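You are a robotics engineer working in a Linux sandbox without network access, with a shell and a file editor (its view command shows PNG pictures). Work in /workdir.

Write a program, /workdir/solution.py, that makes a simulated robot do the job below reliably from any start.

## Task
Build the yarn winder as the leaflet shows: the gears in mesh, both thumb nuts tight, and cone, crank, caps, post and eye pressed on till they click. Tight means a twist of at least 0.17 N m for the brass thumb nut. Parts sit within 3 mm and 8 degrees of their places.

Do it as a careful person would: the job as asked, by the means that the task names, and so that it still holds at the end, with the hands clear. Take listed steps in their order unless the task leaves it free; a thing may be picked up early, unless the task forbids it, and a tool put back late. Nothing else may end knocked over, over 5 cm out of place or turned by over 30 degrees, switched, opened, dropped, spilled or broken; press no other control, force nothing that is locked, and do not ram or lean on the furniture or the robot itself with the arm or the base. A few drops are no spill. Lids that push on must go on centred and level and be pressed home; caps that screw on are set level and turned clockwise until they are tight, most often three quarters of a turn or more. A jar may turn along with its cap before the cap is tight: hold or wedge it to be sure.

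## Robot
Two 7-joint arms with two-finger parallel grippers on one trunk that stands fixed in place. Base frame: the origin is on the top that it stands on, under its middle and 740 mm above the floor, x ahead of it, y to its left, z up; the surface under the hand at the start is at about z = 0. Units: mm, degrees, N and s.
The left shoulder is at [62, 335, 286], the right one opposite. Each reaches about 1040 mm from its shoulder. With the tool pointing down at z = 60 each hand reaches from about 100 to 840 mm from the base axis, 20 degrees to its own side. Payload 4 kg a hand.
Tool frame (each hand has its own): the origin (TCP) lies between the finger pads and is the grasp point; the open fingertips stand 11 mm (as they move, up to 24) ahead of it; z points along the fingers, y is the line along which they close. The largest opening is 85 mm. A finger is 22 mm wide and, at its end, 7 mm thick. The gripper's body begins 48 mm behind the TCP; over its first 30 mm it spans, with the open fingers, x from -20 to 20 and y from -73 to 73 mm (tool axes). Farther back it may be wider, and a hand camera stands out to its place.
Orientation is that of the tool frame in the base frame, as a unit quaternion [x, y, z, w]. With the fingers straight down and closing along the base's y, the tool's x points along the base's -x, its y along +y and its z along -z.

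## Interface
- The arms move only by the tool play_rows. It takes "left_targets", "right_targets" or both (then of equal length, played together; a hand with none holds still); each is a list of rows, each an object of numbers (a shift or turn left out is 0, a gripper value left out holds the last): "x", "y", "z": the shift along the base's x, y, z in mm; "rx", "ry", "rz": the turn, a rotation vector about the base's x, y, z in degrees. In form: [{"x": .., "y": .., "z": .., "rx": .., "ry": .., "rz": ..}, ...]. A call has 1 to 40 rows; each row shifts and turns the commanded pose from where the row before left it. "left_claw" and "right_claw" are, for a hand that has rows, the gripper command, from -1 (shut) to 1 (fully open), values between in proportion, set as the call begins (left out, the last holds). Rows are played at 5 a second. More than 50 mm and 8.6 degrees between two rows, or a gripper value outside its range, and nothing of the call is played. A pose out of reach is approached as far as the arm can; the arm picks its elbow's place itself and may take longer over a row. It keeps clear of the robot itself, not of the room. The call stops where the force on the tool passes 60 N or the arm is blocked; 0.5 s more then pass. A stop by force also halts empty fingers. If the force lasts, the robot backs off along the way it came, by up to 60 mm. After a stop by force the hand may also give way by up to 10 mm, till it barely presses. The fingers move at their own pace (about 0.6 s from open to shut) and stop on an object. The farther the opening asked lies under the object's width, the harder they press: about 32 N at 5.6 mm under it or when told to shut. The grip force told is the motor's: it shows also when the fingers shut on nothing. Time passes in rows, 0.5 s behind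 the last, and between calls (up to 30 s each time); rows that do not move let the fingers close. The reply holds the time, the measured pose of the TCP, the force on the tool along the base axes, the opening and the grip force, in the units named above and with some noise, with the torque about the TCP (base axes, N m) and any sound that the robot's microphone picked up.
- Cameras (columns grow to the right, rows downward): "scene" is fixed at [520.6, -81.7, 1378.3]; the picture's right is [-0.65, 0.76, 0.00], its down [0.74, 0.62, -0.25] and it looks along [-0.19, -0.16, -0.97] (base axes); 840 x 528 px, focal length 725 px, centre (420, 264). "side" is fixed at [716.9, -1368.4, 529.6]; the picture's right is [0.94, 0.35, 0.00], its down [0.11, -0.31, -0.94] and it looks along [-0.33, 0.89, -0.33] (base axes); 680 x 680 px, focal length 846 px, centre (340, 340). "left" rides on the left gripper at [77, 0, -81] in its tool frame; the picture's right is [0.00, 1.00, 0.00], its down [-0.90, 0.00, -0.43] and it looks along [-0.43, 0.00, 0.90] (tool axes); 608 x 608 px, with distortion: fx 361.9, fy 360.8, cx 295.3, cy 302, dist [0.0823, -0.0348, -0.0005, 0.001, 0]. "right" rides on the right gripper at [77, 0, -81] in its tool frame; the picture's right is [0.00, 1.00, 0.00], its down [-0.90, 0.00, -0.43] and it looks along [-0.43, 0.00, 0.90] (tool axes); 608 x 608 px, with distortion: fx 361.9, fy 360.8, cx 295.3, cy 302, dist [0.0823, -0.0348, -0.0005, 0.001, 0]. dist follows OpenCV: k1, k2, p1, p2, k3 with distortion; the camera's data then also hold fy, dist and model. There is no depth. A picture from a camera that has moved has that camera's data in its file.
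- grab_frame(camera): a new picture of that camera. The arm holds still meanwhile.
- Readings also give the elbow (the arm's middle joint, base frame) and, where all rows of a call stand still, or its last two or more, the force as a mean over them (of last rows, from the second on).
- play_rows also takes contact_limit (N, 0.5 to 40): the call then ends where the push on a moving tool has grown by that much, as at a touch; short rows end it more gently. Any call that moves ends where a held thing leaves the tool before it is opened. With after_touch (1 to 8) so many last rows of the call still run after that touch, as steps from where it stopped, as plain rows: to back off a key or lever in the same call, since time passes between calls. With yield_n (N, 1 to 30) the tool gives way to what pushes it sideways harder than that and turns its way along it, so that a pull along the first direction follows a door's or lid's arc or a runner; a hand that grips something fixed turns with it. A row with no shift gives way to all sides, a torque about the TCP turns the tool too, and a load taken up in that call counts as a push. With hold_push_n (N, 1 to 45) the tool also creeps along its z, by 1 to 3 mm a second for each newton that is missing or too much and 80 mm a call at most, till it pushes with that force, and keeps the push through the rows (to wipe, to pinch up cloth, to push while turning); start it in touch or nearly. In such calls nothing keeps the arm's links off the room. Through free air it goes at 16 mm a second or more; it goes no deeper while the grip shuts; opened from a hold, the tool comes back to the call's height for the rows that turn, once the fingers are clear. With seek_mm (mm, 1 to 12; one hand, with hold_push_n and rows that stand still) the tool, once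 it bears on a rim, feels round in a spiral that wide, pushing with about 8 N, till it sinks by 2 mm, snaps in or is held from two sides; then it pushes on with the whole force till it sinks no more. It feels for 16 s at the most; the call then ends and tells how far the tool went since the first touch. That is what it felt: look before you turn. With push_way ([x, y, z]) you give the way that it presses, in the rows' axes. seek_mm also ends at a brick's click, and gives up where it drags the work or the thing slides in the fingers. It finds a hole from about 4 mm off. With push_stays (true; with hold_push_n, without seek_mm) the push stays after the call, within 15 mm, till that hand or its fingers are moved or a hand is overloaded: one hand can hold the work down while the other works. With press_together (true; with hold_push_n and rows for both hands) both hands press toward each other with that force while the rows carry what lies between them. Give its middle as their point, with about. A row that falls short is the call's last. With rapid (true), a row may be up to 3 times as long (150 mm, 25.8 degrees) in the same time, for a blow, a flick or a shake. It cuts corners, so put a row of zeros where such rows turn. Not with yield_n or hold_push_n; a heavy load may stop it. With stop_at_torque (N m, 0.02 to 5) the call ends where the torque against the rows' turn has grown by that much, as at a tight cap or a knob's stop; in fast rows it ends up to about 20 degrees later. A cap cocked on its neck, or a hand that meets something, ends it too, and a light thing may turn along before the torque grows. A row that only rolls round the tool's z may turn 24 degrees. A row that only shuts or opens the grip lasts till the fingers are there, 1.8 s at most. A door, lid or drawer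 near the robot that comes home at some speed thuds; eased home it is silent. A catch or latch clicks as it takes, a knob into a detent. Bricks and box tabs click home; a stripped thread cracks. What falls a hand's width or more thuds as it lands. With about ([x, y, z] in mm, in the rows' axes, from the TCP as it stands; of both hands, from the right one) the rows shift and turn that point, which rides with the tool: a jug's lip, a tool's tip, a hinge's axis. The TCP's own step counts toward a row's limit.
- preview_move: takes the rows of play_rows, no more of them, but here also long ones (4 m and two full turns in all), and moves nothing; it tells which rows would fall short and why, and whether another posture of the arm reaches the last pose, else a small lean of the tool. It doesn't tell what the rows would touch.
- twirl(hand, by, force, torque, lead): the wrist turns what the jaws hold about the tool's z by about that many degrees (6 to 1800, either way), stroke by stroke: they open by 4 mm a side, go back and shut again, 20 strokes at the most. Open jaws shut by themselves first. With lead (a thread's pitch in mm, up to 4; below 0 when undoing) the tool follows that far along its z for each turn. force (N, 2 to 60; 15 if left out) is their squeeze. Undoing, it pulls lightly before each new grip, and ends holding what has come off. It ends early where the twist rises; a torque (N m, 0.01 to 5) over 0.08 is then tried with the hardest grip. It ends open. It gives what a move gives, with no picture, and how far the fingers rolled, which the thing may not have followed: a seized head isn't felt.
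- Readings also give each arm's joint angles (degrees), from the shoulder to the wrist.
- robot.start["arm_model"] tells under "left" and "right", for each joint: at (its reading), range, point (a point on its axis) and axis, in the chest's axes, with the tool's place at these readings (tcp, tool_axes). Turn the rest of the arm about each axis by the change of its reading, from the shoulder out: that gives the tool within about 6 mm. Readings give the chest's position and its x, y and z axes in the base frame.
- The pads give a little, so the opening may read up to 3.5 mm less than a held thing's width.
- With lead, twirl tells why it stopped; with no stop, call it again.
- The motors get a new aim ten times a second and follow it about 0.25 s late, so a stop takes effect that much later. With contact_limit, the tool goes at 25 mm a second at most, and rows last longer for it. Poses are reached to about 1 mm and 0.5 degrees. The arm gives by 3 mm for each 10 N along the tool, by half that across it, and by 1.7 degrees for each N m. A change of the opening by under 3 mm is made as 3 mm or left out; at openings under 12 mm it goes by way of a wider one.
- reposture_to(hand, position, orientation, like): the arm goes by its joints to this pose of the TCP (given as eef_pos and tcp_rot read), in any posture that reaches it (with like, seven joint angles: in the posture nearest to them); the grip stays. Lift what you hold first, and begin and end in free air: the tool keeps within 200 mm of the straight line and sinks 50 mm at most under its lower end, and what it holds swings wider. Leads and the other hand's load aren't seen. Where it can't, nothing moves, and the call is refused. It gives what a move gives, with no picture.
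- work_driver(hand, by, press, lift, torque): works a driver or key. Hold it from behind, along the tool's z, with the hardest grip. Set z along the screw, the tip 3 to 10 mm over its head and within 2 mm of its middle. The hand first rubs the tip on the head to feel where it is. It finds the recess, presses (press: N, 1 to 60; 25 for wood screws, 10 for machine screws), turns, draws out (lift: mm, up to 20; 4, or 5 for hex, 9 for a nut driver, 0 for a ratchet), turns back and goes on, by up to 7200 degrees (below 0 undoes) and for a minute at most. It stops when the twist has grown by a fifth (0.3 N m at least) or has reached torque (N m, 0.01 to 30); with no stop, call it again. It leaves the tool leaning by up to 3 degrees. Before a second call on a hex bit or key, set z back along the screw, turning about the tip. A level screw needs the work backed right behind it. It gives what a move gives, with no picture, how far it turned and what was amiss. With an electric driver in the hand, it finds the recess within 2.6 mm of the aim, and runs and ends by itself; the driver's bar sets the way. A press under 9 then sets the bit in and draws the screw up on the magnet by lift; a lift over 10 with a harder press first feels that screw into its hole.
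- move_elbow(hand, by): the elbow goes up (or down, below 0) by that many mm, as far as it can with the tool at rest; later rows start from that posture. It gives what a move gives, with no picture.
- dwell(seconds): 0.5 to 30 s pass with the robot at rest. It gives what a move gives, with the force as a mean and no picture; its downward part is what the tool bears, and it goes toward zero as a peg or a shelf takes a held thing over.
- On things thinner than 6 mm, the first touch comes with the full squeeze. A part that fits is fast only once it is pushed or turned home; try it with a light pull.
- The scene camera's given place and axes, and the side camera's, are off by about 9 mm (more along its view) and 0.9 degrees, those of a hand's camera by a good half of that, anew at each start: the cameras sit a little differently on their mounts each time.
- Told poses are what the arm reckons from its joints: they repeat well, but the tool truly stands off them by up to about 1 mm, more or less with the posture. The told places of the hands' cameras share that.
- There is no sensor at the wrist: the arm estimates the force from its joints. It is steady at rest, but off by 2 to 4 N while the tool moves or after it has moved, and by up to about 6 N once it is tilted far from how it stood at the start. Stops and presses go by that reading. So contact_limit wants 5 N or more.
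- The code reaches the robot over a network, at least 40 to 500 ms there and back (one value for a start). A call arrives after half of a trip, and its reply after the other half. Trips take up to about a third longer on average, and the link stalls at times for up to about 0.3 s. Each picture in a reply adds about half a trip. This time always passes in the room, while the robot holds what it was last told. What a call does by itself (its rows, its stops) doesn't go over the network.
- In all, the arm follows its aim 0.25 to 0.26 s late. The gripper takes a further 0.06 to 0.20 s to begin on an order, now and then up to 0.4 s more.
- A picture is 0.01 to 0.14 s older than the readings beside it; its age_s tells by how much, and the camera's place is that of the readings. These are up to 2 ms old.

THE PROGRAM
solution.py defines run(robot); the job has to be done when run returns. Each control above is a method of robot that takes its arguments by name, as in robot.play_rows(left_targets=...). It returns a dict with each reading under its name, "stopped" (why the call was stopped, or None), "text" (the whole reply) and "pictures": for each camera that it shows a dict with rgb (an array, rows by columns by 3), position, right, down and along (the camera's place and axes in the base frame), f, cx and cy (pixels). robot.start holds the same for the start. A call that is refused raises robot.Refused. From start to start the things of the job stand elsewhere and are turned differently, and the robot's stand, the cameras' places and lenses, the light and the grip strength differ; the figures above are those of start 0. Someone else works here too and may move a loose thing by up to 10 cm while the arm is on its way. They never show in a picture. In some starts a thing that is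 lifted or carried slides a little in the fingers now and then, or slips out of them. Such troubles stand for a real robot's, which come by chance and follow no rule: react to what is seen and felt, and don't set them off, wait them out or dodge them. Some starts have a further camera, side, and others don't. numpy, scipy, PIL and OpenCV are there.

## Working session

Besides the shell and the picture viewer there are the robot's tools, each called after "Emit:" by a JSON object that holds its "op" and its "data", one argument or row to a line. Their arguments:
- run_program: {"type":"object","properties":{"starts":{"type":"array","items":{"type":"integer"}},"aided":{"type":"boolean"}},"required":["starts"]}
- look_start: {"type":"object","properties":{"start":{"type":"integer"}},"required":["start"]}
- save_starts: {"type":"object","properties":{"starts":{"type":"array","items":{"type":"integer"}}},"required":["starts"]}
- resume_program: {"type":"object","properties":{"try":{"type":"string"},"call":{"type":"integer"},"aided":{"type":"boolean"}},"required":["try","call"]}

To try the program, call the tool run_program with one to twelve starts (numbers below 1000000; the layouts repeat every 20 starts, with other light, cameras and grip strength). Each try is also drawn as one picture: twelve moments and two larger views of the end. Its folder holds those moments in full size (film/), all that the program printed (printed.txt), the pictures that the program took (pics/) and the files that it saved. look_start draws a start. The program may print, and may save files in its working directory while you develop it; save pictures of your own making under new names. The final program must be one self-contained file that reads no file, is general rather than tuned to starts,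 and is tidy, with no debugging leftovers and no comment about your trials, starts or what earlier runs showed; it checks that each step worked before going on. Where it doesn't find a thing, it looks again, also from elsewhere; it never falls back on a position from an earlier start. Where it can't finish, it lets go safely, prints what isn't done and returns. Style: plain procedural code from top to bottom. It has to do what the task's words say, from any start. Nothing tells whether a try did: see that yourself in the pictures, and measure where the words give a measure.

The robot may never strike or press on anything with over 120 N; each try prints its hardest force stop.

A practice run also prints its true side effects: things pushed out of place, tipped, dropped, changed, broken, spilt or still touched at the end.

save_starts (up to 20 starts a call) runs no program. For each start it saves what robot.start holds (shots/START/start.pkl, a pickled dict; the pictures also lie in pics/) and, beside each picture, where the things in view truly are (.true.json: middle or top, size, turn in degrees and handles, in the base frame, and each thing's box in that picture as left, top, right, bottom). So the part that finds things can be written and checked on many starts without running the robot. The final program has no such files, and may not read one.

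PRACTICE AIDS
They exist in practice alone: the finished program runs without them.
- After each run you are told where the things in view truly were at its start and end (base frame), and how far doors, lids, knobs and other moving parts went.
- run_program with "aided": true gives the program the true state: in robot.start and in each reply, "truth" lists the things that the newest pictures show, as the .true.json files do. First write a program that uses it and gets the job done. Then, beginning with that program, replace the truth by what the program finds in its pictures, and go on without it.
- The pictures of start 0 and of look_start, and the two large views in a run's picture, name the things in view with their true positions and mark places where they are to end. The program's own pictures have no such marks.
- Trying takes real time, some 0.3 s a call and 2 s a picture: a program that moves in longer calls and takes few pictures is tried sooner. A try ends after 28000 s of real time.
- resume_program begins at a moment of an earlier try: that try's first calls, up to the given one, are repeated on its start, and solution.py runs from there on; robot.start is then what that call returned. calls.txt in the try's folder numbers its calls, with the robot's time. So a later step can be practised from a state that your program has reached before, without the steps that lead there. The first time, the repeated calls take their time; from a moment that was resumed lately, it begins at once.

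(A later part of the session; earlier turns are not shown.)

View /workdir/v/scene_0.png

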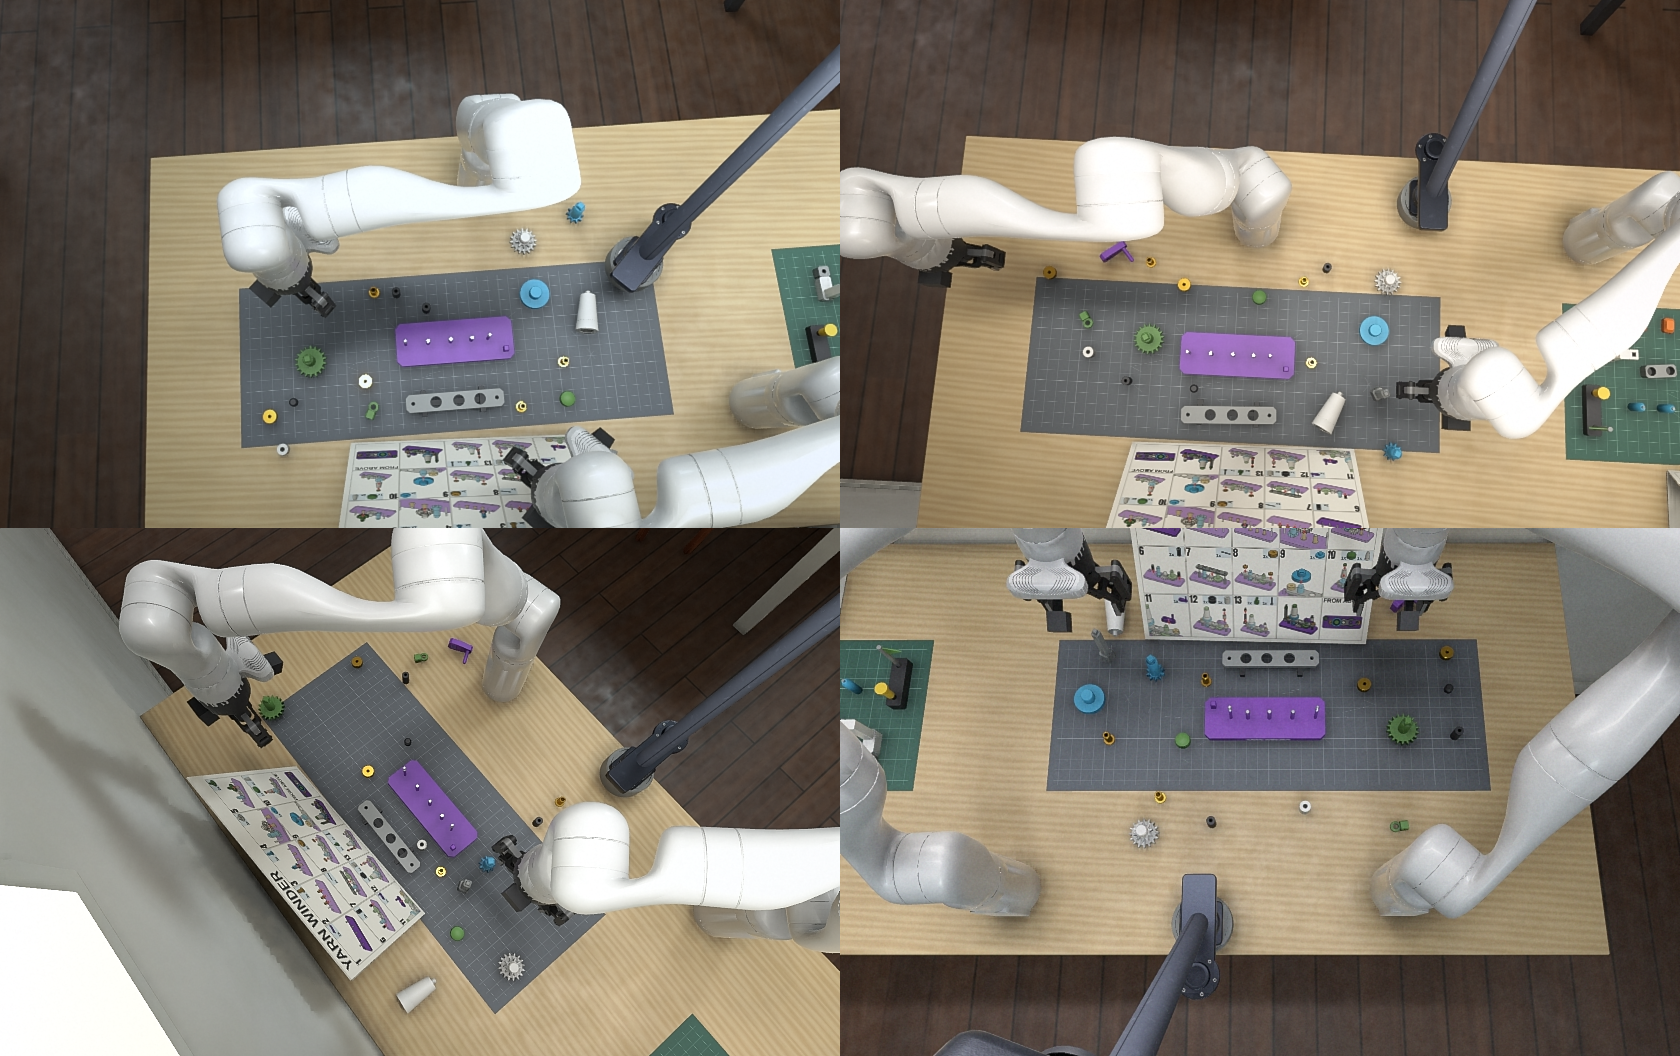

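View /workdir/v/scene_4.png

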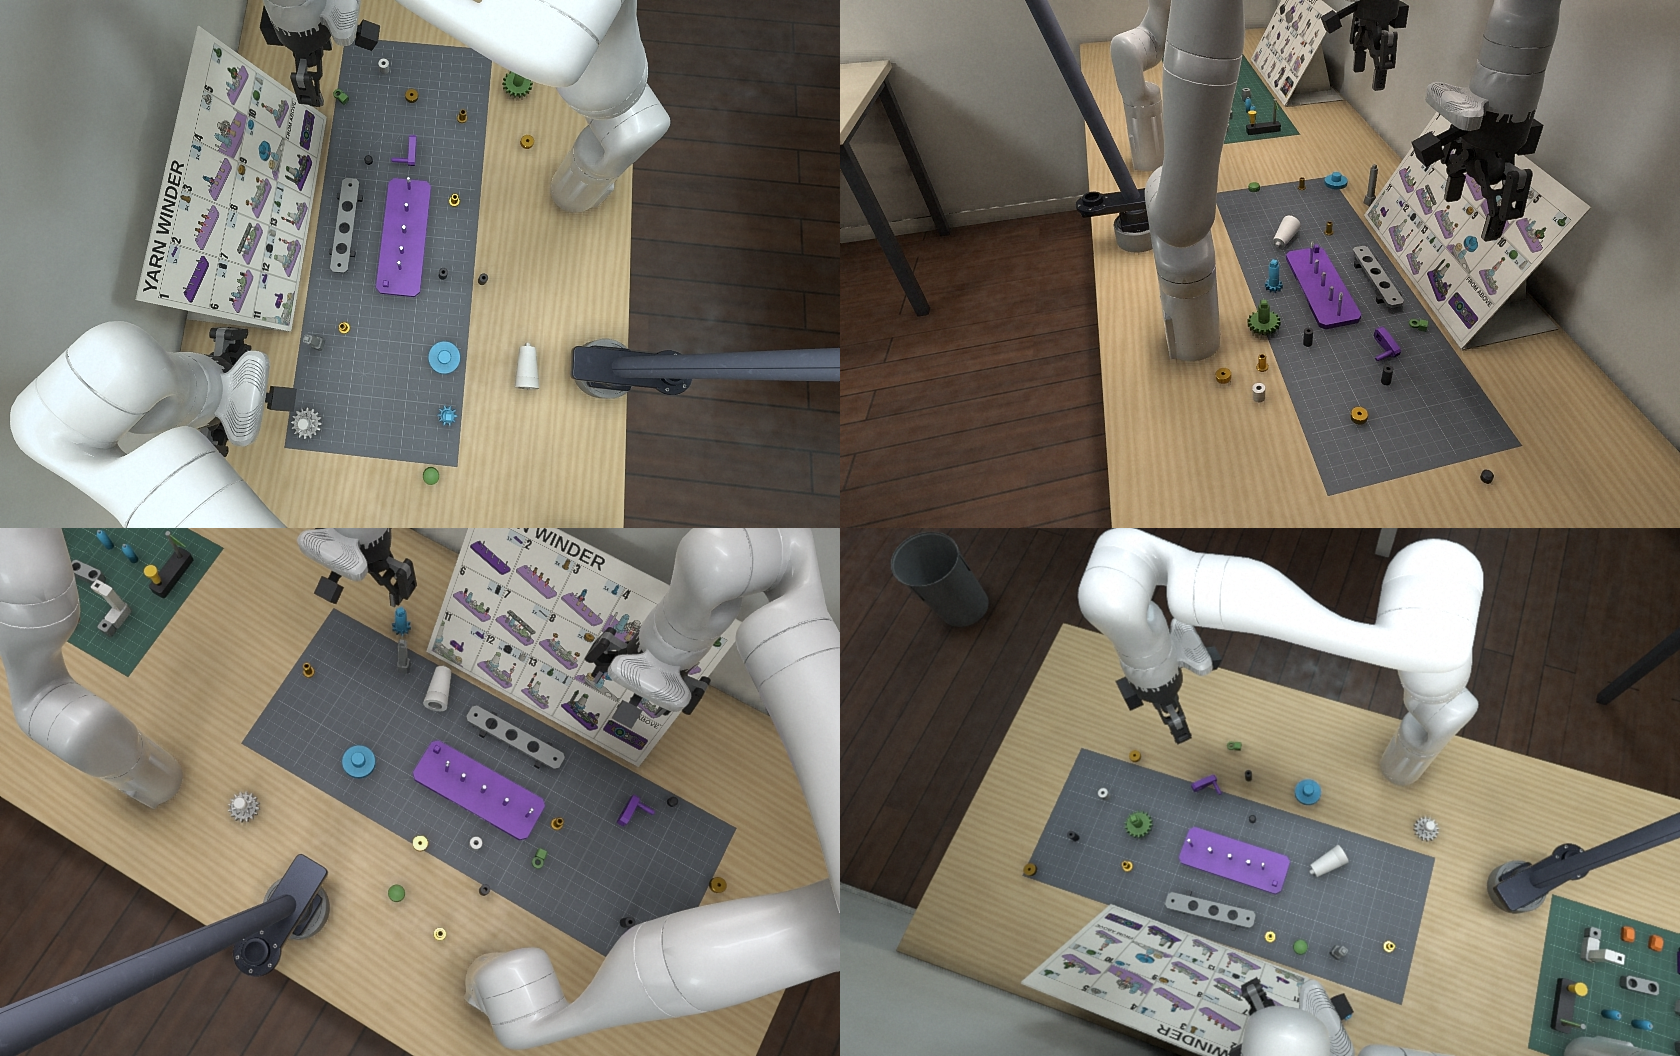

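```bash
cd /workdir; cat > t1.py <<'E'
import json,pickle,glob
import numpy as np
for s in range(20):
    st=pickle.load(open(f'shots/{s}/start.pkl','rb'))
    th={}
    T=json.load(open(f'shots/{s}/pics/000_scene.true.json'))['things']
    print('==',s,list(st['pictures']),'L',st['left_eef_pos'],st['left_tcp_rot'],'R',st['right_eef_pos'],st['right_tcp_rot'],st['chest position'],st['arm_model']['left']['point'][0],st['arm_model']['right']['point'][0])
    print('  scene',st['pictures']['scene']['position'],st['pictures']['scene']['f'],st['pictures']['scene']['rgb'].shape,'hand f',st['pictures']['left']['f'],st['pictures']['left']['rgb'].shape)
    print('  '+'; '.join(f"{t['name'].split()[-1]} {int(t['centre'][0])},{int(t['centre'][1])}"+(f" y{int(t['yaw'])} t{t['tilt']}" if t['tilt'] or 'plate' in t['name'] else '') for t in T))
E
python3 t1.py; python3 - <<'E'
import json,glob
d={}
for f in glob.glob('/workdir/shots/*/pics/000_scene.true.json'):
    for t in json.load(open(f))['things']:
        d.setdefault(t['name'],set()).add((tuple(t['size']),t['tilt'],tuple(t['foot_top_z']),t['centre'][2],tuple(k for k in t if k not in('name','centre','size','yaw','tilt','foot_top_z','box'))))
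for k,v in d.items(): print(k,v)
E
```

```text
== 0 ['scene', 'right', 'left', 'side'] L [452.9, 79.2, 328.5] [0.0, 1.0, 0.0, 0.0] R [463.6, -385.3, 291.8] [0.001, 1.0, 0.0, 0.0] [0.1, -0.0, 285.8] [60.0, 330.0, -128.3] [60.0, -330.0, -128.3]
  scene [ 520.6  -81.7 1378.3] 725.3 (528, 840, 3) hand f 361.9 (608, 608, 3)
  bush 347,6; bush 363,-344; bush 230,14; pinion -12,-147; gear 97,-190; gear 539,-344; spacer 323,-246; spacer 337,-309; plate 419,-94 y-45 t0; grip 688,-274; platter 165,-108; nut 500,-243; nut 662,-333; crank 463,-528 y83 t90; cap 615,-319; cone 128,-11 y-145 t96
== 1 ['scene', 'right', 'left', 'side'] L [375.1, -28.1, 261.2] [0.0, 1.0, 0.0, 0.0] R [210.0, -781.5, 291.1] [0.0, 1.0, 0.0, 0.0] [-0.1, -0.0, 285.7] [60.0, 330.0, -128.3] [60.0, -330.0, -128.3]
  scene [ 381.7 -309.9 1422.5] 725.3 (528, 840, 3) hand f 361.9 (608, 608, 3)
  bush 169,-232; bush 145,-536; bush 327,-211; pinion 486,-52; gear 161,-66; gear 297,-526; spacer 141,-188; spacer 379,-562; plate 433,-364 y-88 t0; grip 329,-639; platter 259,-91; nut 187,-466; nut 177,-732; crank 141,-600 y130 t90; cap 387,-434; cone 416,-170 y152 t96
== 2 ['scene', 'right', 'left', 'side'] L [375.5, 20.4, 268.2] [0.0, 1.0, 0.0, 0.0] R [555.6, -478.8, 258.5] [0.0, 1.0, 0.0, 0.0] [-0.0, -0.1, 285.9] [60.0, 330.0, -128.3] [60.0, -330.0, -128.3]
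  scene [ 537.3  -43.  1059.7] 508.1 (528, 840, 3) hand f 361.9 (608, 608, 3)
  bush 441,-88; bush 303,-36; bush 148,-42; pinion 357,-39; gear 452,143; gear 505,-604; spacer 219,-40; spacer 227,-473; plate 480,-213 y-90 t0; grip 438,-155; platter 200,63; nut 427,-353; nut 287,-577; crank 90,-449 y125 t90; cap 317,-353; cone 623,63 y174 t96
== 3 ['scene', 'right', 'left', 'side'] L [433.4, 153.7, 288.6] [0.0, 1.0, 0.0, 0.0] R [459.1, -290.9, 243.6] [0.0, 1.0, 0.0, 0.0] [0.2, 0.1, 285.8] [60.0, 330.0, -128.3] [60.0, -330.0, -128.3]
  scene [ -27.7 -105.2 1078.5] 624.2 (528, 840, 3) hand f 361.9 (608, 608, 3)
  bush 447,6; bush 332,182; bush 222,84; pinion 464,102; gear 157,109; gear 346,-354; spacer 175,-10; spacer 339,-452; plate 486,-115 y-90 t0; grip 202,-174; platter 410,222; nut 501,-447; nut 437,-289; crank 600,-381 y-45 t90; cap 431,-447; cone 575,181 y-178 t96
== 4 ['scene', 'right', 'left', 'side'] L [535.9, 91.1, 295.4] [-0.001, 1.0, 0.0, 0.0] R [504.3, -373.4, 264.5] [-0.001, 1.0, 0.0, 0.001] [-0.1, -0.0, 285.8] [60.0, 330.0, -128.3] [60.0, -330.0, -128.3]
  scene [ 306.6   68.6 1024.9] 561.8 (528, 840, 3) hand f 361.9 (608, 608, 3)
  bush 459,-26; bush 284,-284; bush 284,-454; pinion 261,107; gear 501,144; gear 183,-531; spacer 219,-137; spacer 292,-140; plate 480,-213 y-90 t0; grip 447,-544; platter 275,9; nut 156,-414; nut 386,-488; crank 389,-372 y93 t90; cap 454,-348; cone 130,7 y-89 t96
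== 5 ['scene', 'right', 'left', 'side'] L [453.9, -76.4, 340.1] [-0.001, 1.0, 0.0, 0.001] R [411.9, -508.4, 322.7] [0.0, 1.0, 0.0, 0.0] [-0.1, -0.0, 285.7] [60.0, 330.0, -128.3] [60.0, -330.0, -128.3]
  scene [ 4.0000e-01 -1.0296e+03  7.2570e+02] 577.6 (528, 840, 3) hand f 361.9 (608, 608, 3)
  bush 399,106; bush 398,-86; bush 159,-417; pinion 233,-229; gear 111,-96; gear 185,-331; spacer 344,-499; spacer 249,-386; plate 430,-263 y-90 t0; grip 138,-476; platter 486,104; nut 92,-425; nut 274,-554; crank 361,-433 y-75 t90; cap 406,-692; cone 296,-89 y-130 t96
== 6 ['scene', 'right', 'left', 'side'] L [444.1, 120.2, 246.0] [0.0, 1.0, 0.0, 0.0] R [469.9, -274.4, 281.3] [0.001, 1.0, 0.0, 0.001] [0.0, 0.1, 285.8] [60.0, 330.0, -128.3] [60.0, -330.0, -128.3]
  scene [  40.2 -192.9 1105. ] 670.5 (528, 840, 3) hand f 361.9 (608, 608, 3)
  bush 356,210; bush 81,-218; bush 337,-296; pinion 514,114; gear 94,171; gear 240,-534; spacer 177,-245; spacer 249,-467; plate 430,-163 y-90 t0; grip 237,-195; platter 259,46; nut 379,-569; nut 191,-116; crank 416,-404 y-2 t90; cap 469,-446; cone 446,-5 y18 t96
== 7 ['scene', 'right', 'left', 'side'] L [543.2, -12.6, 322.0] [0.0, 1.0, 0.0, 0.0] R [477.5, -505.0, 327.5] [0.0, 1.0, 0.0, 0.0] [0.0, 0.1, 285.8] [60.0, 330.0, -128.3] [60.0, -330.0, -128.3]
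  scene [ 518.2  -96.6 1086. ] 539.3 (528, 840, 3) hand f 361.9 (608, 608, 3)
  bush 281,-16; bush 480,-138; bush 678,-396; pinion 420,46; gear 89,-184; gear 622,-464; spacer 369,-456; spacer 753,-502; plate 563,-237 y-40 t0; grip 662,-559; platter 271,-368; nut 858,-479; nut 569,-612; crank 460,-469 y-178 t90; cap 404,-368; cone 312,-214 y3 t96
== 8 ['scene', 'right', 'left', 'side'] L [355.1, 122.8, 348.7] [0.0, 1.0, 0.0, -0.001] R [497.8, -219.5, 291.1] [0.001, 1.0, 0.0, 0.001] [-0.1, -0.0, 285.8] [60.0, 330.0, -128.3] [60.0, -330.0, -128.3]
  scene [-111.5 -156.   995.1] 550.7 (528, 840, 3) hand f 361.9 (608, 608, 3)
  bush 274,82; bush 55,-109; bush 129,2; pinion 384,-240; gear 40,184; gear 305,-358; spacer 497,-139; spacer 79,-47; plate 349,-23 y-45 t0; grip 424,-137; platter 214,-209; nut 487,-204; nut 410,-380; crank 525,-419 y158 t90; cap 268,-234; cone -61,-109 y134 t96
== 9 ['scene', 'right', 'left', 'side'] L [543.0, -11.4, 292.9] [0.0, 1.0, 0.0, 0.0] R [423.3, -462.3, 251.0] [-0.001, 1.0, 0.0, -0.001] [0.1, -0.0, 285.8] [60.0, 330.0, -128.3] [60.0, -330.0, -128.3]
  scene [ 22.1 111.7 977.3] 480.7 (528, 840, 3) hand f 361.9 (608, 608, 3)
  bush 111,-130; bush 308,-283; bush 287,-359; pinion 207,-294; gear 264,181; gear 209,-374; spacer 349,-251; spacer 335,-333; plate 379,-115 y-94 t0; grip 146,-221; platter 249,68; nut 122,-174; nut 198,-180; crank 243,-540 y-133 t90; cap 398,-340; cone 106,140 y132 t96
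== 10 ['scene', 'right', 'left', 'side'] L [378.4, 391.1, 313.0] [-0.001, 1.0, 0.0, 0.0] R [375.8, 2.2, 322.6] [0.0, 1.0, 0.0, -0.001] [0.1, 0.1, 285.8] [60.0, 330.0, -128.3] [60.0, -330.0, -128.3]
  scene [  33.4  128.4 1092.2] 725.3 (528, 840, 3) hand f 361.9 (608, 608, 3)
  bush 192,194; bush 179,390; bush 86,167; pinion 409,538; gear 221,470; gear 252,-59; spacer 104,-1; spacer 254,389; plate 380,187 y-90 t0; grip 415,348; platter 331,536; nut 288,-149; nut 488,-157; crank 202,-137 y162 t90; cap 338,61; cone 69,504 y118 t96
== 11 ['scene', 'right', 'left', 'side'] L [375.3, -26.1, 265.0] [0.0, 1.0, 0.0, 0.0] R [411.0, -630.2, 271.6] [0.0, 1.0, 0.0, 0.0] [-0.1, 0.0, 285.8] [60.0, 330.0, -128.3] [60.0, -330.0, -128.3]
  scene [ 198.1 -647.3 1413. ] 725.3 (528, 840, 3) hand f 361.9 (608, 608, 3)
  bush 630,-366; bush 468,-508; bush 774,-364; pinion 259,-329; gear 210,-374; gear 711,-656; spacer 454,-113; spacer 449,-181; plate 563,-241 y-47 t0; grip 373,-183; platter 158,-108; nut 657,-460; nut 630,-543; crank 734,-550 y-68 t90; cap 694,-394; cone 283,-16 y-65 t96
== 12 ['scene', 'right', 'left', 'side'] L [458.8, 33.4, 257.9] [-0.001, 1.0, 0.0, 0.0] R [419.1, -399.1, 257.2] [-0.001, 1.0, 0.0, 0.0] [0.2, 0.1, 285.8] [60.0, 330.0, -128.3] [60.0, -330.0, -128.3]
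  scene [ -28.8   86.7 1034.7] 475.4 (528, 840, 3) hand f 361.9 (608, 608, 3)
  bush 129,167; bush 170,-235; bush 262,-82; pinion 480,251; gear 227,-155; gear 469,-381; spacer 359,-402; spacer 292,-283; plate 480,-113 y-90 t0; grip 585,-363; platter 294,182; nut 433,-270; nut 358,-454; crank 227,-303 y71 t90; cap 266,-433; cone 568,183 y37 t96
== 13 ['scene', 'right', 'left', 'side'] L [457.2, 49.9, 276.5] [0.0, 1.0, 0.0, 0.0] R [419.3, -345.7, 335.6] [-0.001, 1.0, 0.0, 0.0] [-0.2, -0.1, 285.7] [60.0, 330.0, -128.3] [60.0, -330.0, -128.3]
  scene [ 121.1   37.6 1075.5] 637.9 (528, 840, 3) hand f 361.9 (608, 608, 3)
  bush 164,-124; bush 214,18; bush 423,-15; pinion 205,89; gear 335,-37; gear 488,-525; spacer 490,-378; spacer 319,-373; plate 480,-213 y-90 t0; grip 310,-575; platter 266,-147; nut 323,-448; nut 289,-303; crank 399,-360 y-89 t90; cap 487,-607; cone 536,154 y170 t96
== 14 ['scene', 'right', 'left', 'side'] L [375.7, -23.5, 275.5] [0.0, 1.0, 0.0, 0.0] R [477.0, -582.3, 278.8] [0.0, 1.0, -0.001, 0.0] [-0.1, -0.1, 285.9] [60.0, 330.0, -128.3] [60.0, -330.0, -128.3]
  scene [ 237.8 -158.4 1012.4] 545.4 (528, 840, 3) hand f 361.9 (608, 608, 3)
  bush 276,-239; bush 339,-321; bush 397,-116; pinion 328,-28; gear 181,-246; gear 729,-623; spacer 543,-504; spacer 422,-395; plate 561,-235 y-45 t0; grip 491,-134; platter 196,-101; nut 708,-351; nut 824,-308; crank 691,-482 y-80 t90; cap 776,-437; cone 339,-148 y124 t96
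== 15 ['scene', 'right', 'left', 'side'] L [541.0, -49.8, 287.9] [0.0, 1.0, 0.0, 0.0] R [425.3, -420.9, 320.5] [-0.001, 1.0, 0.001, 0.001] [0.1, -0.2, 285.8] [60.0, 330.0, -128.3] [60.0, -330.0, -128.3]
  scene [ 190.    57.7 1055.2] 494.1 (528, 840, 3) hand f 361.9 (608, 608, 3)
  bush 399,-43; bush 363,-111; bush 284,-79; pinion 493,50; gear 254,154; gear 240,-447; spacer 190,-238; spacer 309,-570; plate 430,-263 y-90 t0; grip 84,-458; platter 227,19; nut 135,-309; nut 210,-601; crank 409,-635 y-91 t90; cap 165,-417; cone 196,-103 y67 t96
== 16 ['scene', 'right', 'left', 'side'] L [365.2, 91.2, 339.6] [0.0, 1.0, 0.0, 0.0] R [469.0, -273.9, 258.0] [0.0, 1.0, 0.001, -0.001] [-0.0, 0.1, 285.7] [60.0, 330.0, -128.3] [60.0, -330.0, -128.3]
  scene [  57.2 -157.7 1055.7] 683.1 (528, 840, 3) hand f 361.9 (608, 608, 3)
  bush 318,-5; bush 315,-496; bush 450,-344; pinion 492,-69; gear 223,150; gear 467,-412; spacer 413,-509; spacer 251,-242; plate 475,-214 y-89 t0; grip 286,-350; platter 280,-107; nut 200,-287; nut 260,-200; crank 350,-426 y119 t90; cap 426,-572; cone 202,29 y62 t96
== 17 ['scene', 'right', 'left', 'side'] L [480.8, 461.9, 299.2] [0.0, 1.0, 0.0, 0.0] R [459.2, -25.6, 245.3] [0.0, 1.0, 0.0, 0.001] [0.0, 0.1, 285.8] [60.0, 330.0, -128.3] [60.0, -330.0, -128.3]
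  scene [ -27.3   46.4 1080.4] 707.0 (528, 840, 3) hand f 361.9 (608, 608, 3)
  bush 276,225; bush 165,243; bush 132,164; pinion 86,55; gear 185,340; gear 211,-143; spacer 264,-293; spacer 367,-152; plate 330,37 y-90 t0; grip 316,-87; platter 276,382; nut 368,-250; nut 190,-253; crank 123,-24 y165 t90; cap 239,-231; cone -32,208 y30 t96
== 18 ['scene', 'right', 'left', 'side'] L [450.9, 90.7, 274.7] [0.0, 1.0, 0.0, 0.0] R [462.8, -285.6, 312.8] [0.001, 1.0, 0.001, 0.0] [0.1, 0.1, 285.9] [60.0, 330.0, -128.3] [60.0, -330.0, -128.3]
  scene [   9.9 -152.6 1076.8] 595.3 (528, 840, 3) hand f 361.9 (608, 608, 3)
  bush 316,-194; bush 89,-45; bush 447,-274; pinion 271,108; gear 51,166; gear 546,-371; spacer 218,-92; spacer 420,-221; plate 419,-23 y-45 t0; grip 649,-328; platter 153,24; nut 519,-172; nut 375,-295; crank 722,-159 y-154 t90; cap 417,-76; cone 105,-123 y-158 t96
== 19 ['scene', 'right', 'left', 'side'] L [543.1, -7.2, 295.3] [0.0, 1.0, 0.0, 0.0] R [468.2, -475.7, 324.4] [-0.001, 1.0, 0.0, 0.0] [0.1, 0.1, 285.9] [60.0, 330.0, -128.3] [60.0, -330.0, -128.3]
  scene [ 641.6 -211.4 1396.7] 725.3 (528, 840, 3) hand f 361.9 (608, 608, 3)
  bush 336,-209; bush 262,-278; bush 671,-330; pinion 436,-134; gear 297,3; gear 491,-475; spacer 638,-507; spacer 676,-552; plate 561,-235 y-45 t0; grip 592,-617; platter 173,-325; nut 662,-388; nut 426,-422; crank 697,-670 y134 t90; cap 736,-394; cone 232,-110 y-64 t96
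brass bush {((20.0, 20.0, 27.0), 0, (0.0, 27.0), 14.0, ())}
blue pinion {((34.0, 35.0, 65.0), 0, (0.0, 65.0), 33.0, ())}
white double gear {((53.0, 53.0, 37.0), 0, (0.0, 37.0), 19.0, ())}
green drive gear {((59.0, 58.0, 65.0), 0, (0.0, 65.0), 33.0, ())}
black spacer {((16.0, 16.0, 32.0), 0, (0.0, 32.0), 16.0, ())}
grey bridge plate {((180.0, 32.0, 8.0), 0, (12.0, 20.0), 16.0, ())}
white crank grip {((20.0, 20.0, 24.0), 0, (0.0, 24.0), 12.0, ())}
blue platter {((56.0, 56.0, 27.0), 0, (0.0, 27.0), 14.0, ())}
brass thumb nut {((25.0, 25.0, 14.0), 0, (0.0, 14.0), 7.0, ())}
purple crank {((56.0, 26.0, 45.0), 90, (-5.0, 29.0), 12.0, ())}
black end cap {((16.0, 16.0, 13.0), 0, (0.0, 13.0), 7.0, ())}
white yarn cone {((42.0, 42.0, 78.0), 96, (-8.0, 42.0), 17.0, ())}
```

Emit:
{"op": "look_start", "data": {
  "start": 3
}}

```text
time: 0.0
left_eef_pos: [433.4, 153.7, 288.6]
left_tcp_rot: [0.0, 1.0, 0.0, 0.0]
left_ft_force: [0.0, 0.0, 0.0]
left_torque: [0.0, 0.0, 0.0]
left_gripper_width: 85.2
left_grip_force: 0.0
left_joint angles: [-2.5, 19.6, -38.1, 90.7, 12.4, 74.0, 142.6]
left_elbow: [197.2, 342.9, 684.0]
right_eef_pos: [459.1, -290.9, 243.6]
right_tcp_rot: [0.0, 1.0, 0.0, 0.0]
right_ft_force: [0.0, 0.0, 0.0]
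right_torque: [0.0, 0.0, 0.0]
right_gripper_width: 85.2
right_grip_force: 0.0
right_joint angles: [-42.9, 43.4, -85.9, 98.0, 43.9, 81.4, 130.3]
right_elbow: [260.9, -531.9, 596.0]
chest position: [0.2, 0.1, 285.8]
chest axes: [[1.0, 0.0004, 0.0], [-0.0004, 1.0, 0.0], [0.0, 0.0, 1.0]]
pictures: runs/002_start3/pics/000_scene.png, runs/002_start3/pics/000_right.png, runs/002_start3/pics/000_left.png, runs/002_start3/pics/000_side.png
```

View /workdir/v/scene_8.png

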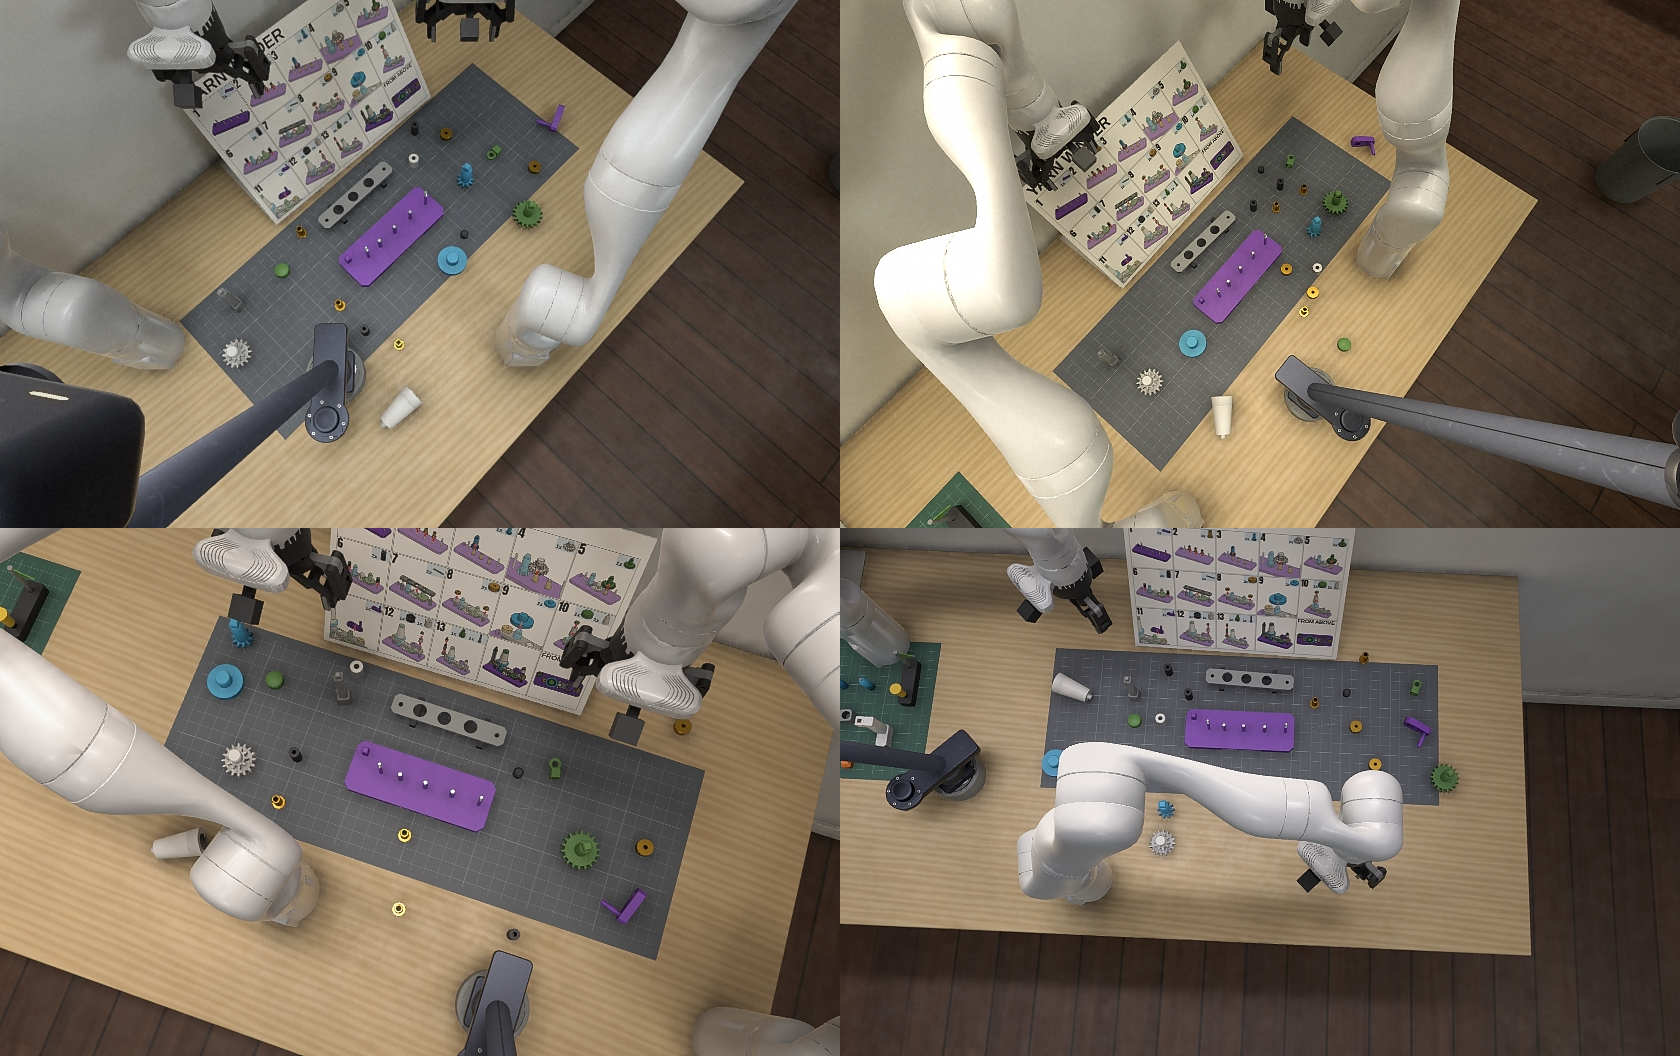

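View /workdir/runs/002_start3/pics/000_scene.png

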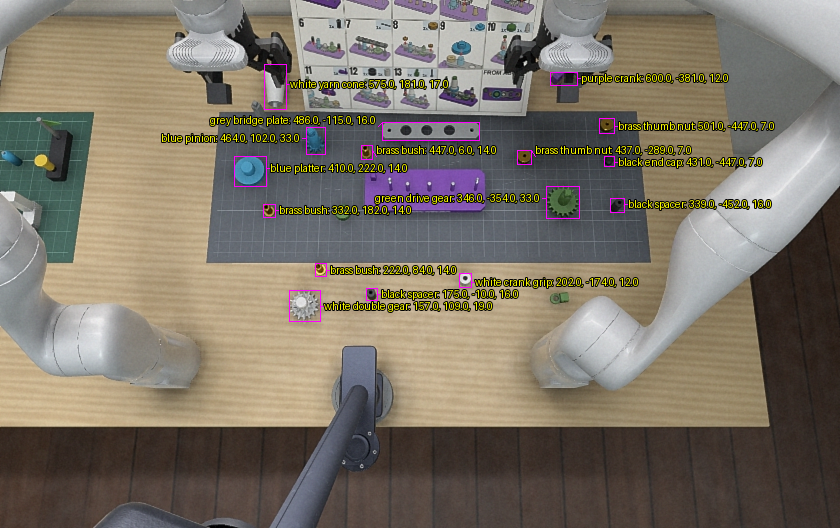

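View /workdir/runs/002_start3/pics/000_side.png

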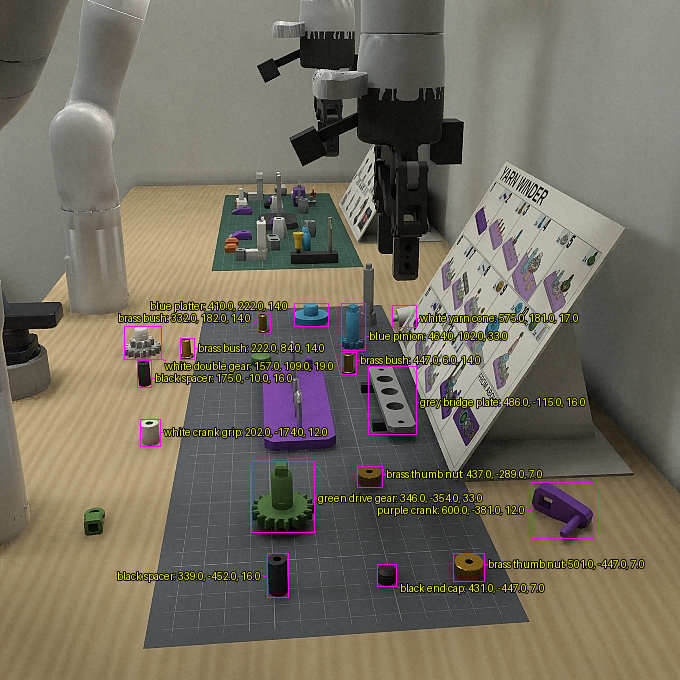

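```bash
cd /workdir; cat > t2.py <<'E'
import pickle,numpy as np
st=pickle.load(open('shots/3/start.pkl','rb'))
def ray(p,u,v):
    d=p['along']+p['right']*(u-p['cx'])/p['f']+p['down']*(v-p['cy'])/p['f'];return d/np.linalg.norm(d)
def hit(p,u,v,z):
    d=ray(p,u,v);return p['position']+d*(z-p['position'][2])/d[2]
sc=st['pictures']['scene'];sd=st['pictures']['side']
print(hit(sc,305,110,0),hit(sc,527,116,0),hit(sd,447,469,0))
d=ray(sd,625,230);y=-280;print(sd['position']+d*(y-sd['position'][1])/d[1])
d=ray(sd,505,162);y=100;print(sd['position']+d*(y-sd['position'][1])/d[1])
for uv in [(367,170),(484,170),(366,210),(485,210)]: print(hit(sc,*uv,12))
print('post',hit(sc,265,123,10),'eye',hit(sc,559,298,5),'cap',hit(sc,343,212,5))
E
python3 t2.py
cat > solution.py <<'E'
import numpy as np, time
from scipy.spatial.transform import Rotation as Rot
def run(robot):
    S={'r':robot.start}
    def go(hand,p,R,claw=None):
        r=S['r']
        p0=np.array(r[hand+'_eef_pos']);R0=Rot.from_quat(r[hand+'_tcp_rot'])
        d=np.array(p)-p0; w=(R*R0.inv()).as_rotvec(degrees=True)
        n=int(max(np.linalg.norm(d)/40,np.linalg.norm(w)/8,0))+1
        rows=[dict(zip(('x','y','z','rx','ry','rz'),map(float,np.r_[d,w]/n)))]*n
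        kw={hand+'_targets':rows}
        if claw is not None: kw[hand+'_claw']=claw
        t=time.time()
        r=robot.play_rows(**kw);S['r']=r
        print(hand,p,r[hand+'_eef_pos'],r['stopped'],list(r['pictures']),time.time()-t)
        return r
    D=Rot.from_quat([0,1,0,0])
    r=go('left',[400,300,330],D)
    print(r['text'])
    R=Rot.from_euler('y',-25,degrees=True)*D
    cam=R.apply([77,0,-81]);al=R.apply([-.43,0,.9]);dn=R.apply([-.9,0,-.43])
    r=go('right',[400,-200,300],R)
    for k,(x,z) in enumerate([(640,175),(595,110),(550,45)]):
        for y in ([-230,-160,-90,-20,50] if k%2==0 else [50,-20,-90,-160,-230]):
            tgt=np.array([x,y,z])
            c=tgt-(al*185-dn*45)
            go('right',c-cam,R)
            r=robot.grab_frame(camera='right')
    print(r['text'])
E
```

```text
[554.0145872  117.16423823   0.        ] [ 543.70456481 -305.68642301    0.        ] [ 517.2748768  -270.89194794    0.        ]
[ 676.50060481 -280.          257.59494338]
[671.22335152 100.         264.9683381 ]
[426.56382062  -5.46328267  12.        ]
[ 427.72428759 -220.36457279   12.        ]
[348.9247204   -5.72787684  12.        ]
[ 350.08497025 -220.58895997   12.        ]
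post [521.27335694 188.8464999   10.        ] eye [ 190.32714184 -347.60504215    5.        ] cap [347.33388236  36.58599894   5.        ]
```

Emit:
{"op": "run_program", "data": {
  "starts": [3]
}}

```text
start 3: the program ran to its end; ended at 36 s after 32 calls; force stops 0; side effects: none; picture: runs/003_start3/film.png
truly, at the start (base frame, mm): brass bush middle [447.0, 6.0, 14.0], turned 105.0 degrees; brass bush middle [332.0, 182.0, 14.0], turned 28.0 degrees; brass bush middle [222.0, 84.0, 14.0], turned -12.0 degrees; blue pinion middle [464.0, 102.0, 33.0], turned 129.0 degrees; white double gear middle [157.0, 109.0, 19.0], turned 161.0 degrees; green drive gear middle [346.0, -354.0, 33.0], turned -4.0 degrees; black spacer middle [175.0, -10.0, 16.0], turned -176.0 degrees; black spacer middle [339.0, -452.0, 16.0], turned -48.0 degrees; grey bridge plate middle [486.0, -115.0, 16.0], turned -90.0 degrees; white crank grip middle [202.0, -174.0, 12.0], turned -114.0 degrees; blue platter middle [410.0, 222.0, 14.0], turned -130.0 degrees; brass thumb nut middle [501.0, -447.0, 7.0], turned -179.0 degrees; brass thumb nut middle [437.0, -289.0, 7.0], turned 140.0 degrees; purple crank middle [600.0, -381.0, 12.0], turned -45.0 degrees; black end cap middle [431.0, -447.0, 7.0], turned 44.0 degrees; white yarn cone middle [575.0, 181.0, 17.0], turned -178.0 degrees
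truly, at the end (base frame, mm): brass bush middle [447.0, 6.0, 14.0], turned 105.0 degrees; brass bush middle [332.0, 182.0, 14.0], turned 28.0 degrees; brass bush middle [222.0, 84.0, 14.0], turned -12.0 degrees; blue pinion middle [464.0, 102.0, 33.0], turned 129.0 degrees; white double gear middle [157.0, 109.0, 19.0], turned 161.0 degrees; green drive gear middle [346.0, -354.0, 33.0], turned -4.0 degrees; black spacer middle [175.0, -10.0, 16.0], turned -176.0 degrees; black spacer middle [339.0, -452.0, 16.0], turned -48.0 degrees; grey bridge plate middle [486.0, -115.0, 16.0], turned -90.0 degrees; white crank grip middle [202.0, -174.0, 12.0], turned -114.0 degrees; blue platter middle [410.0, 222.0, 14.0], turned -130.0 degrees; brass thumb nut middle [501.0, -447.0, 7.0], turned -179.0 degrees; brass thumb nut middle [437.0, -289.0, 7.0], turned 140.0 degrees; purple crank middle [600.0, -381.0, 12.0], turned -45.0 degrees; black end cap middle [431.0, -447.0, 7.0], turned 44.0 degrees; white yarn cone middle [575.0, 181.0, 17.0], turned -178.0 degrees
left [400, 300, 330] [401.3, 299.0, 330.0] None [] 2.0497868061065674
time: 2.3
left_eef_pos: [401.3, 299.0, 330.0]
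left_tcp_rot: [0.0, 1.0, 0.0, 0.0]
left_ft_force: [-0.2, -1.6, 0.1]
left_torque: [0.31, -0.12, -0.09]
left_gripper_width: 85.2
left_grip_force: 0.0
left_joint angles: [-25.3, 6.7, -34.0, 96.4, 3.8, 78.1, 170.7]
left_elbow: [98.9, 354.9, 704.1]
right_eef_pos: [459.1, -290.9, 243.6]
right_tcp_rot: [0.0, 1.0, 0.0, 0.0]
right_ft_force: [-0.4, 0.3, -0.8]
right_torque: [-0.07, -0.08, 0.0]
right_gripper_width: 85.2
right_grip_force: 0.1
right_joint angles: [-42.8, 43.4, -85.8, 97.9, 43.9, 81.4, 130.3]
right_elbow: [260.9, -531.9, 596.0]
left joints allow a turn about the tool's z of: [0.0, -350.0]
chest position: [0.2, 0.1, 285.8]
chest axes: [[1.0, 0.0, 0.0], [0.0, 1.0, 0.0], [0.0, 0.0, 1.0]]
right [400, -200, 300] [399.2, -199.7, 300.1] None [] 1.440965175628662
right [ 630.08285577 -230.          286.0647345 ] [629.9, -231.2, 287.3] None [] 2.412017583847046
right [ 630.08285577 -160.          286.0647345 ] [631.3, -160.0, 284.8] None [] 1.5150425434112549
right [630.08285577 -90.         286.0647345 ] [629.8, -89.2, 285.8] None [] 0.7345960140228271
right [630.08285577 -20.         286.0647345 ] [629.9, -20.3, 286.0] None [] 1.23112154006958
right [630.08285577  50.         286.0647345 ] [630.3, 49.5, 285.9] None [] 0.7361001968383789
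right [585.08285577  50.         221.0647345 ] [585.1, 49.4, 221.3] None [] 0.6648643016815186
right [585.08285577 -20.         221.0647345 ] [585.0, -18.3, 221.3] None [] 0.8926219940185547
right [585.08285577 -90.         221.0647345 ] [585.1, -91.2, 219.8] None [] 1.0971927642822266
right [ 585.08285577 -160.          221.0647345 ] [585.0, -159.8, 221.6] None [] 0.9599244594573975
right [ 585.08285577 -230.          221.0647345 ] [584.5, -229.5, 222.1] None [] 0.6689722537994385
right [ 540.08285577 -230.          156.0647345 ] [540.5, -230.1, 156.1] None [] 0.9284787178039551
right [ 540.08285577 -160.          156.0647345 ] [540.5, -160.1, 154.8] None [] 0.8240463733673096
right [540.08285577 -90.         156.0647345 ] [539.6, -91.6, 157.6] None [] 0.9778926372528076
right [540.08285577 -20.         156.0647345 ] [540.2, -20.2, 155.1] None [] 0.9999024868011475
right [540.08285577  50.         156.0647345 ] [540.1, 50.3, 156.3] None [] 0.6781721115112305
taken
```

```bash
cd /workdir; ls runs/003_start3 runs/003_start3/pics; head -5 runs/003_start3/calls.txt; python3 -c "
from PIL import Image
import glob
fs=sorted(glob.glob('runs/003_start3/pics/*_right.png'))
fs=[f for f in fs if '000_' not in f]
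print(fs)
for k in range(3):
    g=fs[k*5:k*5+5]
    im=Image.new('RGB',(608*3,420*2))
    for i,f in enumerate(g):
        im.paste(Image.open(f).crop((0,0,608,420)).rotate(180),((i%3)*608,(i//3)*420))
    im.save(f'v/leaf{k}.png')
"
```

```text
runs/003_start3:
calls.txt
film
film.png
pics
printed.txt
solution.py

runs/003_start3/pics:
000_left.json
000_left.png
000_right.json
000_right.png
000_scene.json
000_scene.png
000_side.json
000_side.png
005_right.json
005_right.png
007_right.json
007_right.png
009_right.json
009_right.png
012_right.json
012_right.png
014_right.json
014_right.png
016_right.json
016_right.png
019_right.json
019_right.png
021_right.json
021_right.png
023_right.json
023_right.png
026_right.json
026_right.png
028_right.json
028_right.png
031_right.json
031_right.png
033_right.json
033_right.png
035_right.json
035_right.png
038_right.json
038_right.png
1 2.3 s play_rows
2 3.9 s play_rows
3 6.7 s play_rows
4 7.0 s grab_frame
5 9.3 s play_rows
['runs/003_start3/pics/005_right.png', 'runs/003_start3/pics/007_right.png', 'runs/003_start3/pics/009_right.png', 'runs/003_start3/pics/012_right.png', 'runs/003_start3/pics/014_right.png', 'runs/003_start3/pics/016_right.png', 'runs/003_start3/pics/019_right.png', 'runs/003_start3/pics/021_right.png', 'runs/003_start3/pics/023_right.png', 'runs/003_start3/pics/026_right.png', 'runs/003_start3/pics/028_right.png', 'runs/003_start3/pics/031_right.png', 'runs/003_start3/pics/033_right.png', 'runs/003_start3/pics/035_right.png', 'runs/003_start3/pics/038_right.png']
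```

View /workdir/v/leaf0.png

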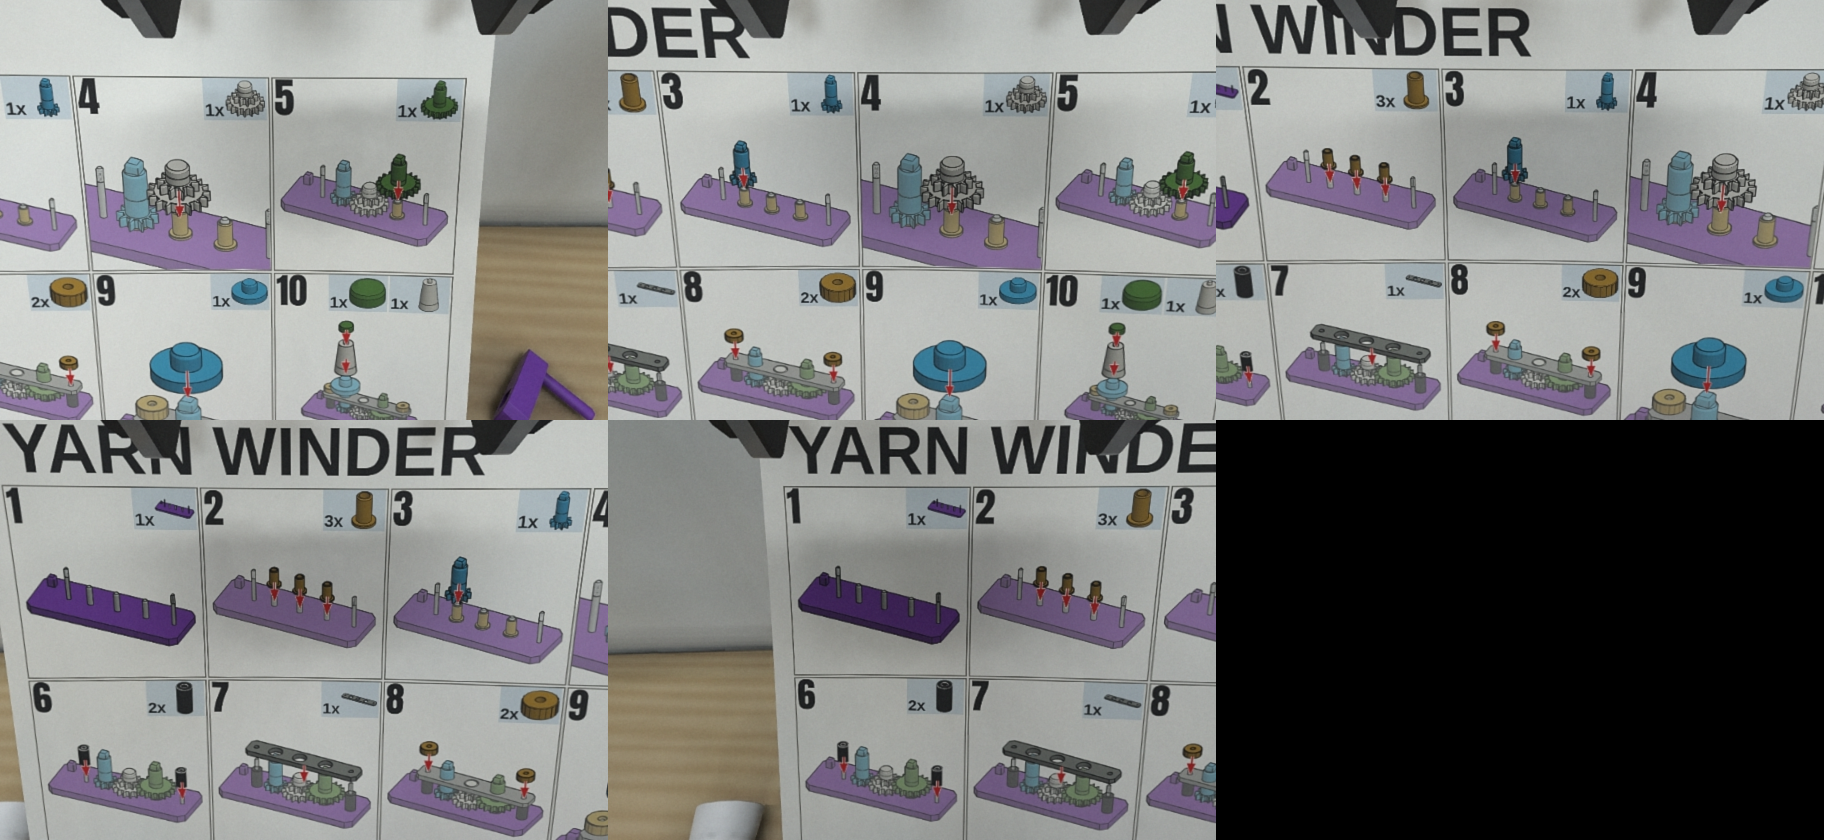

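```bash
cd /workdir; python3 -c "
from PIL import Image
import glob
fs=sorted(glob.glob('runs/003_start3/pics/*_right.png'))
fs=[f for f in fs if '000_' not in f]
im=Image.new('RGB',(1824,1260))
for i,f in enumerate([fs[14],fs[12],fs[11],fs[10]]):
    im.paste(Image.open(f).crop((0,0,608,420)).rotate(180).resize((912,630),Image.LANCZOS),((i%2)*912,(i//2)*630))
im.save('v/a.png')
"
```

```text
(no output)
```

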